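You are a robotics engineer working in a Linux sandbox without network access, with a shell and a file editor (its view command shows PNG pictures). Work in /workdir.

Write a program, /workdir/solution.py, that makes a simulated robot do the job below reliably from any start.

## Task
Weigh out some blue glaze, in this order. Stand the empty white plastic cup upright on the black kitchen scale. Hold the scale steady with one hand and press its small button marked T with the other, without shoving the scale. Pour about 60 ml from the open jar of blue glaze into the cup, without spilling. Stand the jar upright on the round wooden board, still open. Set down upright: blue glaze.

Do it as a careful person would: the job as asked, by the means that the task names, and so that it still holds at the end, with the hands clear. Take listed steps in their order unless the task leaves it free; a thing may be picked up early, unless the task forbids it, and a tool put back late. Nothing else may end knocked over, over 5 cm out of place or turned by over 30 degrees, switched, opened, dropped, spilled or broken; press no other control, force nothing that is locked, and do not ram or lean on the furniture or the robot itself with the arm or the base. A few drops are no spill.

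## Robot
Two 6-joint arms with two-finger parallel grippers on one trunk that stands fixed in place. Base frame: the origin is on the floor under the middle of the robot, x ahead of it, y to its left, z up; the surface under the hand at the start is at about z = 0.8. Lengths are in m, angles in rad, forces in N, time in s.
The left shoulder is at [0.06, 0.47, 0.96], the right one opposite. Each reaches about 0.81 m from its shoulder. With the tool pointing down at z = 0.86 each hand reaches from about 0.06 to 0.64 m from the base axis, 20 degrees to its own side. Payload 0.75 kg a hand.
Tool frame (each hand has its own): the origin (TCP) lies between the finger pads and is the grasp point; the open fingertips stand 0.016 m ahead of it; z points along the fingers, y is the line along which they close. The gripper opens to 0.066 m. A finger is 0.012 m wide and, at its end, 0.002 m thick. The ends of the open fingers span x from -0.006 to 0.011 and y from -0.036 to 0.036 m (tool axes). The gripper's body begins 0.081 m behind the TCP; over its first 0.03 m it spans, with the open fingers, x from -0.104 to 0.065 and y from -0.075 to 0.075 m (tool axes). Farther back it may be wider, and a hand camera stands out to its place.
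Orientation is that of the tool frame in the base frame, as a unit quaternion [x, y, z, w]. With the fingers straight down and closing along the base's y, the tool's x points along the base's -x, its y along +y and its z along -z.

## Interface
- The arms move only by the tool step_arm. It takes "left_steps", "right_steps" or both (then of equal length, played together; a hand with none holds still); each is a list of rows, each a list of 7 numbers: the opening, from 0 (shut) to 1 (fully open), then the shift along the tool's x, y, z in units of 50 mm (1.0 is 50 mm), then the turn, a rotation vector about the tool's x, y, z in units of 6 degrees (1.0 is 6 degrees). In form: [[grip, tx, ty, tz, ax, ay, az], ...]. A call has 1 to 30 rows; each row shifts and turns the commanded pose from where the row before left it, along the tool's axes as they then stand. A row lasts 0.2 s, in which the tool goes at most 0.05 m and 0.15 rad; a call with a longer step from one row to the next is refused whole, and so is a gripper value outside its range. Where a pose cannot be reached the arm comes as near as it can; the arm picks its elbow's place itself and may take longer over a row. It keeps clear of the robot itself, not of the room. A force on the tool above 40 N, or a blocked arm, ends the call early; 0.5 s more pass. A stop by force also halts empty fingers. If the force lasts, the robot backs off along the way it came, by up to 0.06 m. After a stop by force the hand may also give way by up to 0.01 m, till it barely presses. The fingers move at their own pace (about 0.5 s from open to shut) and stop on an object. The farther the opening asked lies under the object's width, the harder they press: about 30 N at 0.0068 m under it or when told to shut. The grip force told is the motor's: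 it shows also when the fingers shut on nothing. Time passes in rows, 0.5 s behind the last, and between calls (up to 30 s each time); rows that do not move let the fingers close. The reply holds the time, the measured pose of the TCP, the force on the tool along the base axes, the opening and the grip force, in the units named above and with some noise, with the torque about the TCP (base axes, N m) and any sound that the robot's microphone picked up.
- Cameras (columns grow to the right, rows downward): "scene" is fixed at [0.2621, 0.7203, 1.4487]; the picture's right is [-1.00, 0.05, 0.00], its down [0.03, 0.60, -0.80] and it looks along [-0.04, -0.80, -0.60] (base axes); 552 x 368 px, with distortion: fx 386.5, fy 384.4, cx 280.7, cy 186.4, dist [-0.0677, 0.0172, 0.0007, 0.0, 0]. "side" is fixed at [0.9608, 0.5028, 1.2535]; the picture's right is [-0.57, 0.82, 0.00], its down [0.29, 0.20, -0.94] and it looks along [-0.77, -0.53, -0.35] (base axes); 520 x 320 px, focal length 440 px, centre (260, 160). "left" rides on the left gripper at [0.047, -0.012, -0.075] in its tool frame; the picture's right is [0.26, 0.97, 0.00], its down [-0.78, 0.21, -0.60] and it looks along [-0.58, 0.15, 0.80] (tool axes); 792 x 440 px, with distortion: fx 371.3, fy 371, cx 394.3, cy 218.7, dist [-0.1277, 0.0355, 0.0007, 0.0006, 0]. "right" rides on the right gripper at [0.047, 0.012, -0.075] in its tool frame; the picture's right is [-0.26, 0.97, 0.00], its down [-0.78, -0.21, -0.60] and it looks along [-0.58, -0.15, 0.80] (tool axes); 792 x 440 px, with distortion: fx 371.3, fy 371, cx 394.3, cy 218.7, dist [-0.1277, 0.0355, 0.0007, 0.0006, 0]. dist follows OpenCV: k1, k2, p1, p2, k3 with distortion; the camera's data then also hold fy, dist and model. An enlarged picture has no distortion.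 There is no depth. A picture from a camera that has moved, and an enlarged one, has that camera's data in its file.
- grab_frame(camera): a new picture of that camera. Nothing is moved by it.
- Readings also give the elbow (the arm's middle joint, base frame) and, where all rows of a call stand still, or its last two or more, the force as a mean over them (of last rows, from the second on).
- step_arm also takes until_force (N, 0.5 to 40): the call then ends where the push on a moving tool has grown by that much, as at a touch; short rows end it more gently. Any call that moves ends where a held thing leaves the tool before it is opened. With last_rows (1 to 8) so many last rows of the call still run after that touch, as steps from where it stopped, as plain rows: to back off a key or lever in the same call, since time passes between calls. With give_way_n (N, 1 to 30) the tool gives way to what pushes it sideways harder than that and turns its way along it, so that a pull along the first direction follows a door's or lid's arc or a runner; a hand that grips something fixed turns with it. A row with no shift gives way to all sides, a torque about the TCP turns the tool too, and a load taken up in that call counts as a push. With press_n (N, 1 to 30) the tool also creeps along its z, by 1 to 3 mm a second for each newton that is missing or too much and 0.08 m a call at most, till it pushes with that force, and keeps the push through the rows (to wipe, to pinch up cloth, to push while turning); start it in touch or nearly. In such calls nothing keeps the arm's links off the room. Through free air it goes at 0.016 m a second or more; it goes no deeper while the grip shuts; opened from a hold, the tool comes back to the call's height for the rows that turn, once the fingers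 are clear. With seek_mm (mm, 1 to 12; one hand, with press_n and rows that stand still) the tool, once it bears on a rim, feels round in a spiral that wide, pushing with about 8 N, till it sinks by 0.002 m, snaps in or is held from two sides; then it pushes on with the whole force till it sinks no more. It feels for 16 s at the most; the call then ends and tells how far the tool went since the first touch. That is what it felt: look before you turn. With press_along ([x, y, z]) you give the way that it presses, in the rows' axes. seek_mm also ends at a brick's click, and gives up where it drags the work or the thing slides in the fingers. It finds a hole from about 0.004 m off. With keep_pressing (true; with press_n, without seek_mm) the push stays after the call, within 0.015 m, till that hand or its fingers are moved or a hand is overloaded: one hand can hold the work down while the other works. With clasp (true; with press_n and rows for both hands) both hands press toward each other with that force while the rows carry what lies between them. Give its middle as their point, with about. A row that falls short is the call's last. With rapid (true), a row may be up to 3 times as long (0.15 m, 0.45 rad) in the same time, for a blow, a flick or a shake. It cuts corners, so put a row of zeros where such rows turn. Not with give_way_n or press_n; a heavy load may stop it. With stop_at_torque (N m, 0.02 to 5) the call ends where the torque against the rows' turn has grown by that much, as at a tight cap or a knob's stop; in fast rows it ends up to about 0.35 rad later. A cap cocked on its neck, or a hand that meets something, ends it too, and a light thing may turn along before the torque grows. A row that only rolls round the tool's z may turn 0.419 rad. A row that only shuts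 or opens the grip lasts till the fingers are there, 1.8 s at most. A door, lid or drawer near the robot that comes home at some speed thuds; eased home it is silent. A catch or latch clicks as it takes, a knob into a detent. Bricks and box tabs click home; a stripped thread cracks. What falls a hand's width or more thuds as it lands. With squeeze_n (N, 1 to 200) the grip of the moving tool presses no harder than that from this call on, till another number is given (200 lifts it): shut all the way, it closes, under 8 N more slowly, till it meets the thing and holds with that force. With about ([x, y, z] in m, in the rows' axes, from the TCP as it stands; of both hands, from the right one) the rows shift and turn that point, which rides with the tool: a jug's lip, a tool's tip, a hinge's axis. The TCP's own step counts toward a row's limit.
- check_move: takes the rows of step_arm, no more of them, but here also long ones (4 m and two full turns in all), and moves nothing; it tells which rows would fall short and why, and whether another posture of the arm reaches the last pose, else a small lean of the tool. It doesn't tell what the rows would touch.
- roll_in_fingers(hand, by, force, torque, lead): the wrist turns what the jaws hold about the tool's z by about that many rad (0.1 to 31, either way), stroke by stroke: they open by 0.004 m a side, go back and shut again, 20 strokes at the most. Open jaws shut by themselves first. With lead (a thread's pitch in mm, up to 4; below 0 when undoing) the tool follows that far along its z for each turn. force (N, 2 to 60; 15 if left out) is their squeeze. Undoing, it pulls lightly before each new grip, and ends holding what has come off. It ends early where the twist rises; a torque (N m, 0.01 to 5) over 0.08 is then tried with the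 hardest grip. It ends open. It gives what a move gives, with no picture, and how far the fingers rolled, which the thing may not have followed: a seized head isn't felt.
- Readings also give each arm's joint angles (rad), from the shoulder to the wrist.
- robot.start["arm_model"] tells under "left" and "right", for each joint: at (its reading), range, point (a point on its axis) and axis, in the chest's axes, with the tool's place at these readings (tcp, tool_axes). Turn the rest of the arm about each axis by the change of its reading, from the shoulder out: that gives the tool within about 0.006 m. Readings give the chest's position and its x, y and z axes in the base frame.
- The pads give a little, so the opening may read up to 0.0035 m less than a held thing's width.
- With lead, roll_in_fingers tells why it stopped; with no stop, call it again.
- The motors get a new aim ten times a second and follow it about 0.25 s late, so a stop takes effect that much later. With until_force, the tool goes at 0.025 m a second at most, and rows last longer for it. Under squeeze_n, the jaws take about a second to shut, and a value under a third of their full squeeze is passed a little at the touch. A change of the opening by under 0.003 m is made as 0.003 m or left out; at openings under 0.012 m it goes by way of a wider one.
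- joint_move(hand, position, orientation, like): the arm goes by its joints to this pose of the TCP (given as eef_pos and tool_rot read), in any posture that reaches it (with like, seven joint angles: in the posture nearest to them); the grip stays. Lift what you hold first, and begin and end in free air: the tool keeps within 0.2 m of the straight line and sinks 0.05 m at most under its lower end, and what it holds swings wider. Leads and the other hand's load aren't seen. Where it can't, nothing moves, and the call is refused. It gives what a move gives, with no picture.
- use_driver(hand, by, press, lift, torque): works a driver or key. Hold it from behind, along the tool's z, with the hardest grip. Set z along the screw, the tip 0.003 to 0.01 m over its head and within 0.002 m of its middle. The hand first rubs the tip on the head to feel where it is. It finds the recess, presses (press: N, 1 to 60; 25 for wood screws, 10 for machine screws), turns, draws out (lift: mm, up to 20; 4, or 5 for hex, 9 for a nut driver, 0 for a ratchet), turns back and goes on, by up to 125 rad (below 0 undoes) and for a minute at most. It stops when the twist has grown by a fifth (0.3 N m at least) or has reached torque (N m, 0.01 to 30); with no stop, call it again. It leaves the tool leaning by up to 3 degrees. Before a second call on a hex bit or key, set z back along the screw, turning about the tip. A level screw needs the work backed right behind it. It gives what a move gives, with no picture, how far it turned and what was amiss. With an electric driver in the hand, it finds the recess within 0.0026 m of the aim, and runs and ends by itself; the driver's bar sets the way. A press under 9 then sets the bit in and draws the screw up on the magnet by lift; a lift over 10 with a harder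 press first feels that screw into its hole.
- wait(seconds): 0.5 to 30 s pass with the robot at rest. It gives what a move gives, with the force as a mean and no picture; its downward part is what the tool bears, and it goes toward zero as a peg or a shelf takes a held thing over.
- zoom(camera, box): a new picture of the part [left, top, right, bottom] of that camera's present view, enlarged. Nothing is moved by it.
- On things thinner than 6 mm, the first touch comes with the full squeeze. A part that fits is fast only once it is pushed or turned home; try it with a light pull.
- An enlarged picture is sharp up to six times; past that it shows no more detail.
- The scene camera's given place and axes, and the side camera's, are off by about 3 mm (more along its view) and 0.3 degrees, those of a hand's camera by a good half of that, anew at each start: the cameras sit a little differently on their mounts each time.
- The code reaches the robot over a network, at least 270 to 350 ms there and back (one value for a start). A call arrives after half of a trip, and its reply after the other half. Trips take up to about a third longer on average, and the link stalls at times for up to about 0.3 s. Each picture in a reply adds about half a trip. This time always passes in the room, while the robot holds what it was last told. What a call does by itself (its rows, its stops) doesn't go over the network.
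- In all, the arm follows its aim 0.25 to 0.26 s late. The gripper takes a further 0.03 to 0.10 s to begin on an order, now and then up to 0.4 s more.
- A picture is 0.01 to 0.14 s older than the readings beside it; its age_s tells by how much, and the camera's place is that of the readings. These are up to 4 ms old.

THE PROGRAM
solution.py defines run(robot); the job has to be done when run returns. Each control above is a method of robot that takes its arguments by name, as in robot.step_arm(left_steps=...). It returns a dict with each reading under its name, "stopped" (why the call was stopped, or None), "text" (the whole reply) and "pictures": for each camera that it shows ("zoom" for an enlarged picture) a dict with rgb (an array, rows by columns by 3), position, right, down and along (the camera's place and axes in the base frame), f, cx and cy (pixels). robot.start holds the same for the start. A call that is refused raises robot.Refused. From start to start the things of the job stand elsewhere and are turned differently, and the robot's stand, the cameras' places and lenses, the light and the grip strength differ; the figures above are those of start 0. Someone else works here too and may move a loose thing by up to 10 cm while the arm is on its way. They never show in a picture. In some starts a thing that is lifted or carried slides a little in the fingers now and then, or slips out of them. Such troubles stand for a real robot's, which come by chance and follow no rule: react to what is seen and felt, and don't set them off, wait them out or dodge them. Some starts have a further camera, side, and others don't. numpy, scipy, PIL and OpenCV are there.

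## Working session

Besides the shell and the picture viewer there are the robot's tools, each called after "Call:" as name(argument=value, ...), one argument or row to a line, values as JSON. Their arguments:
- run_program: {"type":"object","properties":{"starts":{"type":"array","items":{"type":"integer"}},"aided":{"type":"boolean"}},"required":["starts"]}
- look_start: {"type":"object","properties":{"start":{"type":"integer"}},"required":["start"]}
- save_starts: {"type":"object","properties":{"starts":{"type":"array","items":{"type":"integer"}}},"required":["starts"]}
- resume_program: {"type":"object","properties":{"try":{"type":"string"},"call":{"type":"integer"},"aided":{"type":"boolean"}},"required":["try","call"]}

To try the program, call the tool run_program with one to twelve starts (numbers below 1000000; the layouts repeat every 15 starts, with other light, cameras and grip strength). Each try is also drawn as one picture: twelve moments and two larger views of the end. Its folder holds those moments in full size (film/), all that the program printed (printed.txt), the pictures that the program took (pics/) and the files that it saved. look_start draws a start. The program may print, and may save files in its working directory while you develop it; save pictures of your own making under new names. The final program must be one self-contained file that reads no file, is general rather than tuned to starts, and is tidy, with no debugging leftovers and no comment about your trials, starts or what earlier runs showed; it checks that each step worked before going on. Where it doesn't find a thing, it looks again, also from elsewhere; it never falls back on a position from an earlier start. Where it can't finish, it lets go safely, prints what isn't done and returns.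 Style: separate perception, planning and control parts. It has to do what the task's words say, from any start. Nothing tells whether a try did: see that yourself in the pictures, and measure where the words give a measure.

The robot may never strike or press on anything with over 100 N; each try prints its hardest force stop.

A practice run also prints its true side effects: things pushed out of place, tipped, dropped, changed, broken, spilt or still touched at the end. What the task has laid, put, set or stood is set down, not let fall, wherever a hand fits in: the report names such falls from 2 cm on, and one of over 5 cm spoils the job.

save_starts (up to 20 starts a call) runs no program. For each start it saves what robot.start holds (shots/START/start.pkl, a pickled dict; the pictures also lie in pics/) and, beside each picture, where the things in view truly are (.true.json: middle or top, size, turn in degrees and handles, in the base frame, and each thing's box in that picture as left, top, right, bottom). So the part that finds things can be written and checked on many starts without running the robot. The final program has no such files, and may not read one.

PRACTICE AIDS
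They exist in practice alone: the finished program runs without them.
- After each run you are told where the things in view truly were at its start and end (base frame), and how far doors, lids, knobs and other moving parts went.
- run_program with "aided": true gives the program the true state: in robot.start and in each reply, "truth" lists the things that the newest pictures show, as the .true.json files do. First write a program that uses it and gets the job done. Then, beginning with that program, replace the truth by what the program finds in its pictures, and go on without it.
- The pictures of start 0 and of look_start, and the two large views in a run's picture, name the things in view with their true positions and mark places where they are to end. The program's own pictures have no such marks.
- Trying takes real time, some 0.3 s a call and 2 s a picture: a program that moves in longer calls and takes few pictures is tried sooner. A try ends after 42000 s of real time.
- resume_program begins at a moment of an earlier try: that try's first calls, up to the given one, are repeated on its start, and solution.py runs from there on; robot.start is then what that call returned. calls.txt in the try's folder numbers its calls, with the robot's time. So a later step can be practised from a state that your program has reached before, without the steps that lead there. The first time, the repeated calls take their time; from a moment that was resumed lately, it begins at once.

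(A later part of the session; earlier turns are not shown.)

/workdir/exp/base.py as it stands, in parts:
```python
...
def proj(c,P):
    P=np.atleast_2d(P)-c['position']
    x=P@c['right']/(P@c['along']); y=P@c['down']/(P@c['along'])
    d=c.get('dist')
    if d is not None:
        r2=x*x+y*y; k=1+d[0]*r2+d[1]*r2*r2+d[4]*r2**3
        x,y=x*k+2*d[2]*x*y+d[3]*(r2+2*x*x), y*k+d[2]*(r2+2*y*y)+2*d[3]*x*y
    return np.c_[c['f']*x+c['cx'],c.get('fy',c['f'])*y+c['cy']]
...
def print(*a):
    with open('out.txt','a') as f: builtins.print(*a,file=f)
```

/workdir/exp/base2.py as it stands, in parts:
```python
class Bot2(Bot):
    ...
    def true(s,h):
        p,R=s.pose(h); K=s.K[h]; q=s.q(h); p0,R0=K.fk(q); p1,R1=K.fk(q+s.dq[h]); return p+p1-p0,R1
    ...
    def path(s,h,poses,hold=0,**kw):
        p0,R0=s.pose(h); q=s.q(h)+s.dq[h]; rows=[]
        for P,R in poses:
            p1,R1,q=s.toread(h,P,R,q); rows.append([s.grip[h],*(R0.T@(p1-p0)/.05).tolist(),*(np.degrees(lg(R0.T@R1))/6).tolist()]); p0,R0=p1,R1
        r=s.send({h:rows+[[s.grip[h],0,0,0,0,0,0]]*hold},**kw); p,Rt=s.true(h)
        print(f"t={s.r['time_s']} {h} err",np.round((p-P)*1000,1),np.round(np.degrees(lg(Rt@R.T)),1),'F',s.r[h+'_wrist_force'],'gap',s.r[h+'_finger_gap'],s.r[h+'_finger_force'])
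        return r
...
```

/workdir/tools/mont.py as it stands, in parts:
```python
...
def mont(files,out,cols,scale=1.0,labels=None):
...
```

View /workdir/view/a.png

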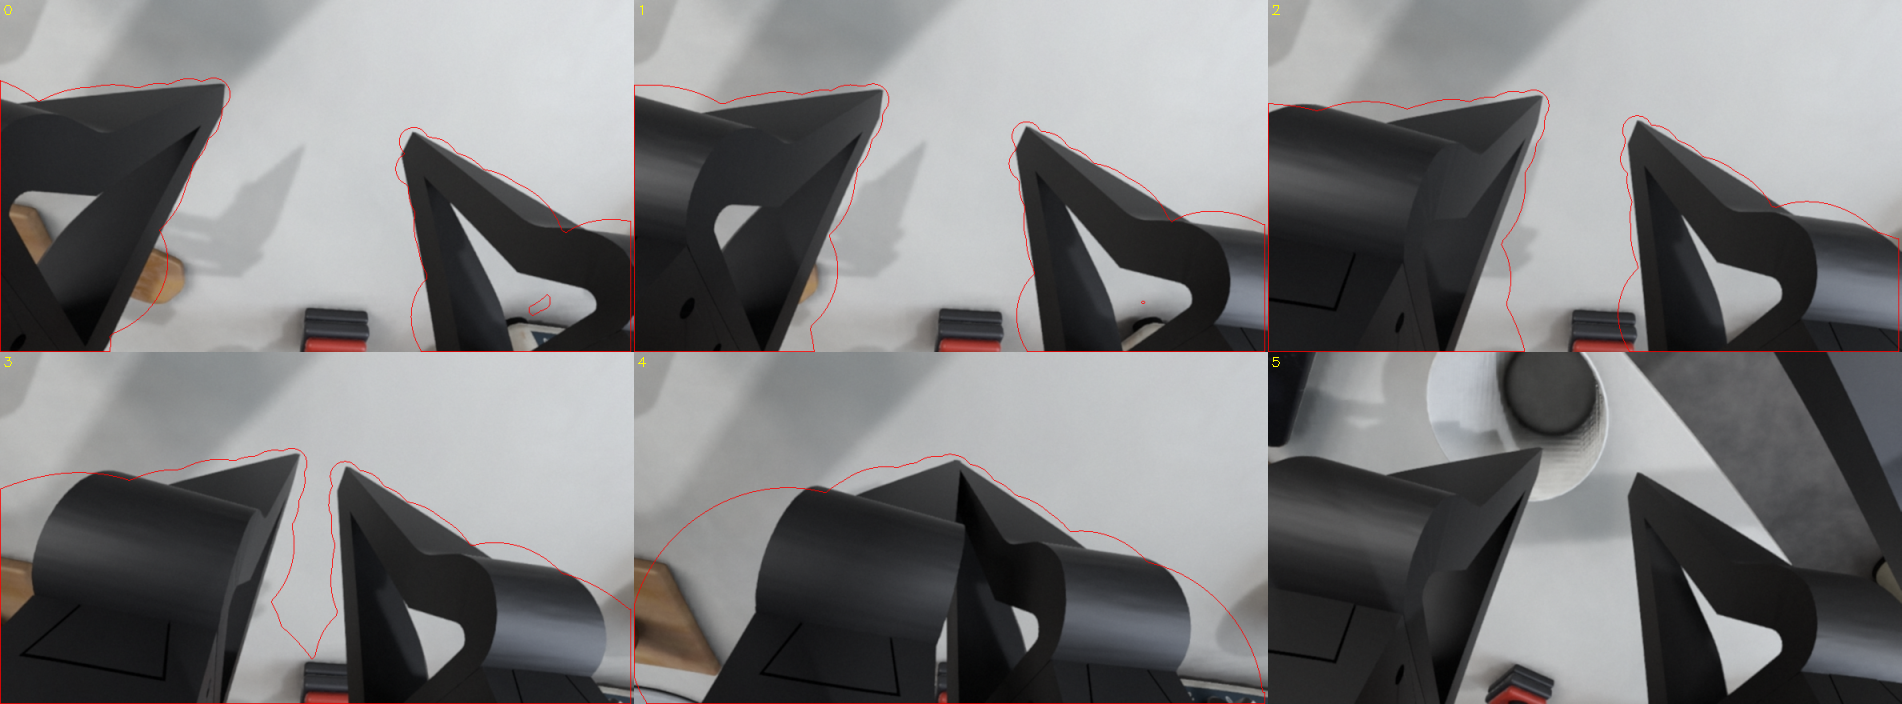

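Call:
save_starts(
  starts=[100,101,102,103,104,105,106,107,108,109,110,111,112,113,114,115,116,117,118,119],
)

```text
shots/100: start.pkl, pics/000_scene.true.json, pics/000_right.true.json, pics/000_left.true.json, pics/000_side.true.json
shots/101: start.pkl, pics/000_scene.true.json, pics/000_right.true.json, pics/000_left.true.json, pics/000_side.true.json
shots/102: start.pkl, pics/000_scene.true.json, pics/000_right.true.json, pics/000_left.true.json, pics/000_side.true.json
shots/103: start.pkl, pics/000_scene.true.json, pics/000_right.true.json, pics/000_left.true.json, pics/000_side.true.json
shots/104: start.pkl, pics/000_scene.true.json, pics/000_right.true.json, pics/000_left.true.json, pics/000_side.true.json
shots/105: start.pkl, pics/000_scene.true.json, pics/000_right.true.json, pics/000_left.true.json, pics/000_side.true.json
shots/106: start.pkl, pics/000_scene.true.json, pics/000_right.true.json, pics/000_left.true.json, pics/000_side.true.json
shots/107: start.pkl, pics/000_scene.true.json, pics/000_right.true.json, pics/000_left.true.json, pics/000_side.true.json
shots/108: start.pkl, pics/000_scene.true.json, pics/000_right.true.json, pics/000_left.true.json, pics/000_side.true.json
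shots/109: start.pkl, pics/000_scene.true.json, pics/000_right.true.json, pics/000_left.true.json, pics/000_side.true.json
shots/110: start.pkl, pics/000_scene.true.json, pics/000_right.true.json, pics/000_left.true.json, pics/000_side.true.json
shots/111: start.pkl, pics/000_scene.true.json, pics/000_right.true.json, pics/000_left.true.json, pics/000_side.true.json
shots/112: start.pkl, pics/000_scene.true.json, pics/000_right.true.json, pics/000_left.true.json, pics/000_side.true.json
shots/113: start.pkl, pics/000_scene.true.json, pics/000_right.true.json, pics/000_left.true.json, pics/000_side.true.json
shots/114: start.pkl, pics/000_scene.true.json, pics/000_right.true.json, pics/000_left.true.json, pics/000_side.true.json
shots/115: start.pkl, pics/000_scene.true.json, pics/000_right.true.json, pics/000_left.true.json, pics/000_side.true.json
shots/116: start.pkl, pics/000_scene.true.json, pics/000_right.true.json, pics/000_left.true.json, pics/000_side.true.json
shots/117: start.pkl, pics/000_scene.true.json, pics/000_right.true.json, pics/000_left.true.json, pics/000_side.true.json
shots/118: start.pkl, pics/000_scene.true.json, pics/000_right.true.json, pics/000_left.true.json, pics/000_side.true.json
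shots/119: start.pkl, pics/000_scene.true.json, pics/000_right.true.json, pics/000_left.true.json, pics/000_side.true.json
```

Call:
save_starts(
  starts=[120,121,122,123,124,125,126,127,128,129,130,131,132,133,134,135,136,137,138,139],
)

```text
shots/120: start.pkl, pics/000_scene.true.json, pics/000_right.true.json, pics/000_left.true.json, pics/000_side.true.json
shots/121: start.pkl, pics/000_scene.true.json, pics/000_right.true.json, pics/000_left.true.json, pics/000_side.true.json
shots/122: start.pkl, pics/000_scene.true.json, pics/000_right.true.json, pics/000_left.true.json, pics/000_side.true.json
shots/123: start.pkl, pics/000_scene.true.json, pics/000_right.true.json, pics/000_left.true.json, pics/000_side.true.json
shots/124: start.pkl, pics/000_scene.true.json, pics/000_right.true.json, pics/000_left.true.json, pics/000_side.true.json
shots/125: start.pkl, pics/000_scene.true.json, pics/000_right.true.json, pics/000_left.true.json, pics/000_side.true.json
shots/126: start.pkl, pics/000_scene.true.json, pics/000_right.true.json, pics/000_left.true.json, pics/000_side.true.json
shots/127: start.pkl, pics/000_scene.true.json, pics/000_right.true.json, pics/000_left.true.json, pics/000_side.true.json
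shots/128: start.pkl, pics/000_scene.true.json, pics/000_right.true.json, pics/000_left.true.json, pics/000_side.true.json
shots/129: start.pkl, pics/000_scene.true.json, pics/000_right.true.json, pics/000_left.true.json, pics/000_side.true.json
shots/130: start.pkl, pics/000_scene.true.json, pics/000_right.true.json, pics/000_left.true.json, pics/000_side.true.json
shots/131: start.pkl, pics/000_scene.true.json, pics/000_right.true.json, pics/000_left.true.json, pics/000_side.true.json
shots/132: start.pkl, pics/000_scene.true.json, pics/000_right.true.json, pics/000_left.true.json, pics/000_side.true.json
shots/133: start.pkl, pics/000_scene.true.json, pics/000_right.true.json, pics/000_left.true.json, pics/000_side.true.json
shots/134: start.pkl, pics/000_scene.true.json, pics/000_right.true.json, pics/000_left.true.json, pics/000_side.true.json
shots/135: start.pkl, pics/000_scene.true.json, pics/000_right.true.json, pics/000_left.true.json, pics/000_side.true.json
shots/136: start.pkl, pics/000_scene.true.json, pics/000_right.true.json, pics/000_left.true.json, pics/000_side.true.json
shots/137: start.pkl, pics/000_scene.true.json, pics/000_right.true.json, pics/000_left.true.json, pics/000_side.true.json
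shots/138: start.pkl, pics/000_scene.true.json, pics/000_right.true.json, pics/000_left.true.json, pics/000_side.true.json
shots/139: start.pkl, pics/000_scene.true.json, pics/000_right.true.json, pics/000_left.true.json, pics/000_side.true.json
```

```bash
cd /workdir; cat > tools/shots.py <<'E'
import json,glob,os,pickle,numpy as np
NAMES=dict(cup='mixing cup',jar='blue glaze jar',scale='scale',board='wooden bat')
def all_starts(): return sorted(int(x) for x in os.listdir('/workdir/shots'))
def load(s):
    T={}
    for f in glob.glob(f'/workdir/shots/{s}/pics/*.true.json'):
        for t in json.load(open(f))['things']: T[t['name']]=t
    return pickle.load(open(f'/workdir/shots/{s}/start.pkl','rb')),T
E
cat > /tmp/cr.py <<'E'
import sys; sys.path.insert(0,'tools'); from shots import *; from geo import proj; from mont import mont; import cv2
ims=[];lab=[]
for n,k in(('cup',.075),('jar',.075),('scale',.17)):
  for s in all_starts()[20:]:
    st,T=load(s); c=st['pictures']['scene']; P=np.array(T[NAMES[n]]['centre']); uv=proj(c,P)[0]; w=k*c['f']/((P-c['position'])@c['along'])
    M=np.array([[w/50,0,uv[0]-w],[0,w/50,uv[1]-w]]); ims.append(cv2.warpAffine(c['rgb'][:,:,::-1],M,(100,100),flags=cv2.INTER_CUBIC|cv2.WARP_INVERSE_MAP)); lab.append(str(s))
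mont(ims,'view/a.png',20,1,lab)
for s in (0,15,105,120,135,2,107,122,137):
    st,T=load(s); print(s,[(T[v]['centre'][:2],T[v].get('yaw')) for v in NAMES.values()])
E
python3 /tmp/cr.py
```

```text
0 [([0.329, 0.288], 23.0), ([0.428, -0.179], -179.0), ([0.384, -0.018], 91.0), ([0.359, -0.376], -176.0)]
15 [([0.329, 0.288], 23.0), ([0.428, -0.179], -179.0), ([0.384, -0.018], 91.0), ([0.359, -0.376], -176.0)]
105 [([0.329, 0.288], 23.0), ([0.428, -0.179], -179.0), ([0.384, -0.018], 91.0), ([0.359, -0.376], -176.0)]
120 [([0.329, 0.288], 23.0), ([0.428, -0.179], -179.0), ([0.384, -0.018], 91.0), ([0.359, -0.376], -176.0)]
135 [([0.329, 0.288], 23.0), ([0.428, -0.179], -179.0), ([0.384, -0.018], 91.0), ([0.359, -0.376], -176.0)]
2 [([0.297, 0.18], -114.0), ([0.304, -0.183], 85.0), ([0.373, -0.032], -91.0), ([0.375, -0.36], -90.0)]
107 [([0.297, 0.18], -114.0), ([0.304, -0.183], 85.0), ([0.373, -0.032], -91.0), ([0.375, -0.36], -90.0)]
122 [([0.297, 0.18], -114.0), ([0.304, -0.183], 85.0), ([0.373, -0.032], -91.0), ([0.375, -0.36], -90.0)]
137 [([0.297, 0.18], -114.0), ([0.304, -0.183], 85.0), ([0.373, -0.032], -91.0), ([0.375, -0.36], -90.0)]
```

View /workdir/view/a.png

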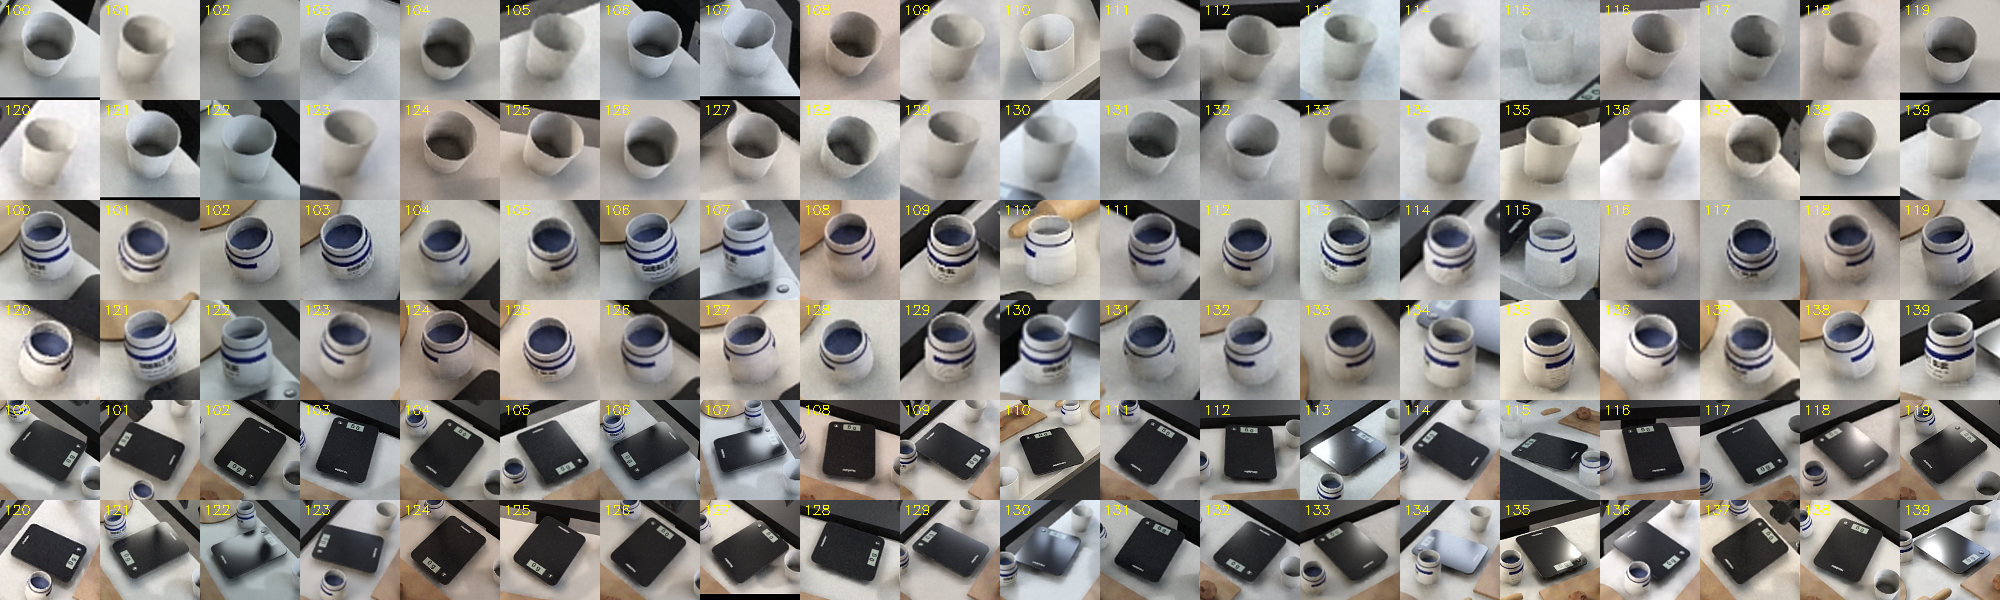

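```bash
cd /workdir; cat > /tmp/ck.py <<'E'
import sys; sys.path.insert(0,'tools'); from shots import *; from geo import proj; from mont import mont; import cv2
seen={}
for s in range(15):
    st,T=load(s)
    for n,t in T.items():
        if n in NAMES.values() or 'centre' not in t or not t.get('size'): continue
        c=t['centre']; 
        if c[0]<.75 and abs(c[1])<.75 and t['foot_top_z'][1]>.812: seen.setdefault(n,[]).append((c[0],c[1],t['foot_top_z'][1],*t['size'][:2],t['yaw']))
for n,v in seen.items(): v=np.array(v); print(n,len(v),v.min(0),v.max(0))
D=pickle.load(open('runs/011_start2/log.pkl','rb'))
f=[l for l in D['log'] if l['tag']=='full'][0]['pic']; z=[l for l in D['log'] if l['tag']=='d33'][0]
print({k:v for k,v in f.items() if k!='rgb'}); print(z['box'],{k:v for k,v in z['pic'].items() if k!='rgb'})
D=pickle.load(open('runs/013_start2/log.pkl','rb')); g=lambda t:[l for l in D['log'] if l['tag']==t][0]['pic']['rgb'][:,:,::-1]
D2=pickle.load(open('runs/012_start2/log.pkl','rb')); a=[l for l in D2['log'] if l['tag']=='cpan'][0]['pic']['rgb'][:,:,::-1]
gam=lambda i:(255*(i/255.)**.55).astype(np.uint8)
mont([gam(a),cv2.resize(gam(g('holds1')),None,fx=1.2,fy=1.2),g('jar3'),g('jarleft')],'view/a.png',2,1.2)
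E
python3 /tmp/ck.py
```

```text
cordless drill 3 [ 0.558  0.349  0.985  0.126  0.062 10.   ] [ 0.608  0.399  0.985  0.126  0.062 10.   ]
rolling pin 14 [ 4.85e-01 -3.90e-01  8.55e-01  3.00e-01  5.50e-02 -9.00e+01] [ 5.35e-01 -2.90e-01  8.55e-01  3.00e-01  5.50e-02 -9.00e+01]
scrap dish 2 [  0.6    -0.38    0.836   0.12    0.117 -90.   ] [  0.65   -0.33    0.836   0.12    0.117 -90.   ]
{'position': array([0.271 , 0.2389, 1.0877]), 'right': array([ 0.9877,  0.1396, -0.0714]), 'down': array([ 0.1432, -0.6177,  0.7733]), 'along': array([ 0.0638, -0.774 , -0.63  ]), 'f': 371.3, 'cx': 394.3, 'cy': 218.7, 'fy': 371.0, 'dist': array([-0.1277,  0.0355,  0.0007,  0.0006,  0.    ]), 'model': 'radial', 'age_s': 0.124}
[np.float64(334.8373991016473), np.float64(121.2708379339389), np.float64(464.4373991016473), np.float64(193.2708379339389)] {'position': array([0.2711, 0.2398, 1.0926]), 'right': array([ 0.9882,  0.139 , -0.0631]), 'down': array([ 0.1356, -0.6106,  0.7802]), 'along': array([ 0.0699, -0.7797, -0.6222]), 'f': 2231.0, 'cx': 367.2, 'cy': 595.3, 'age_s': 0.123}
```

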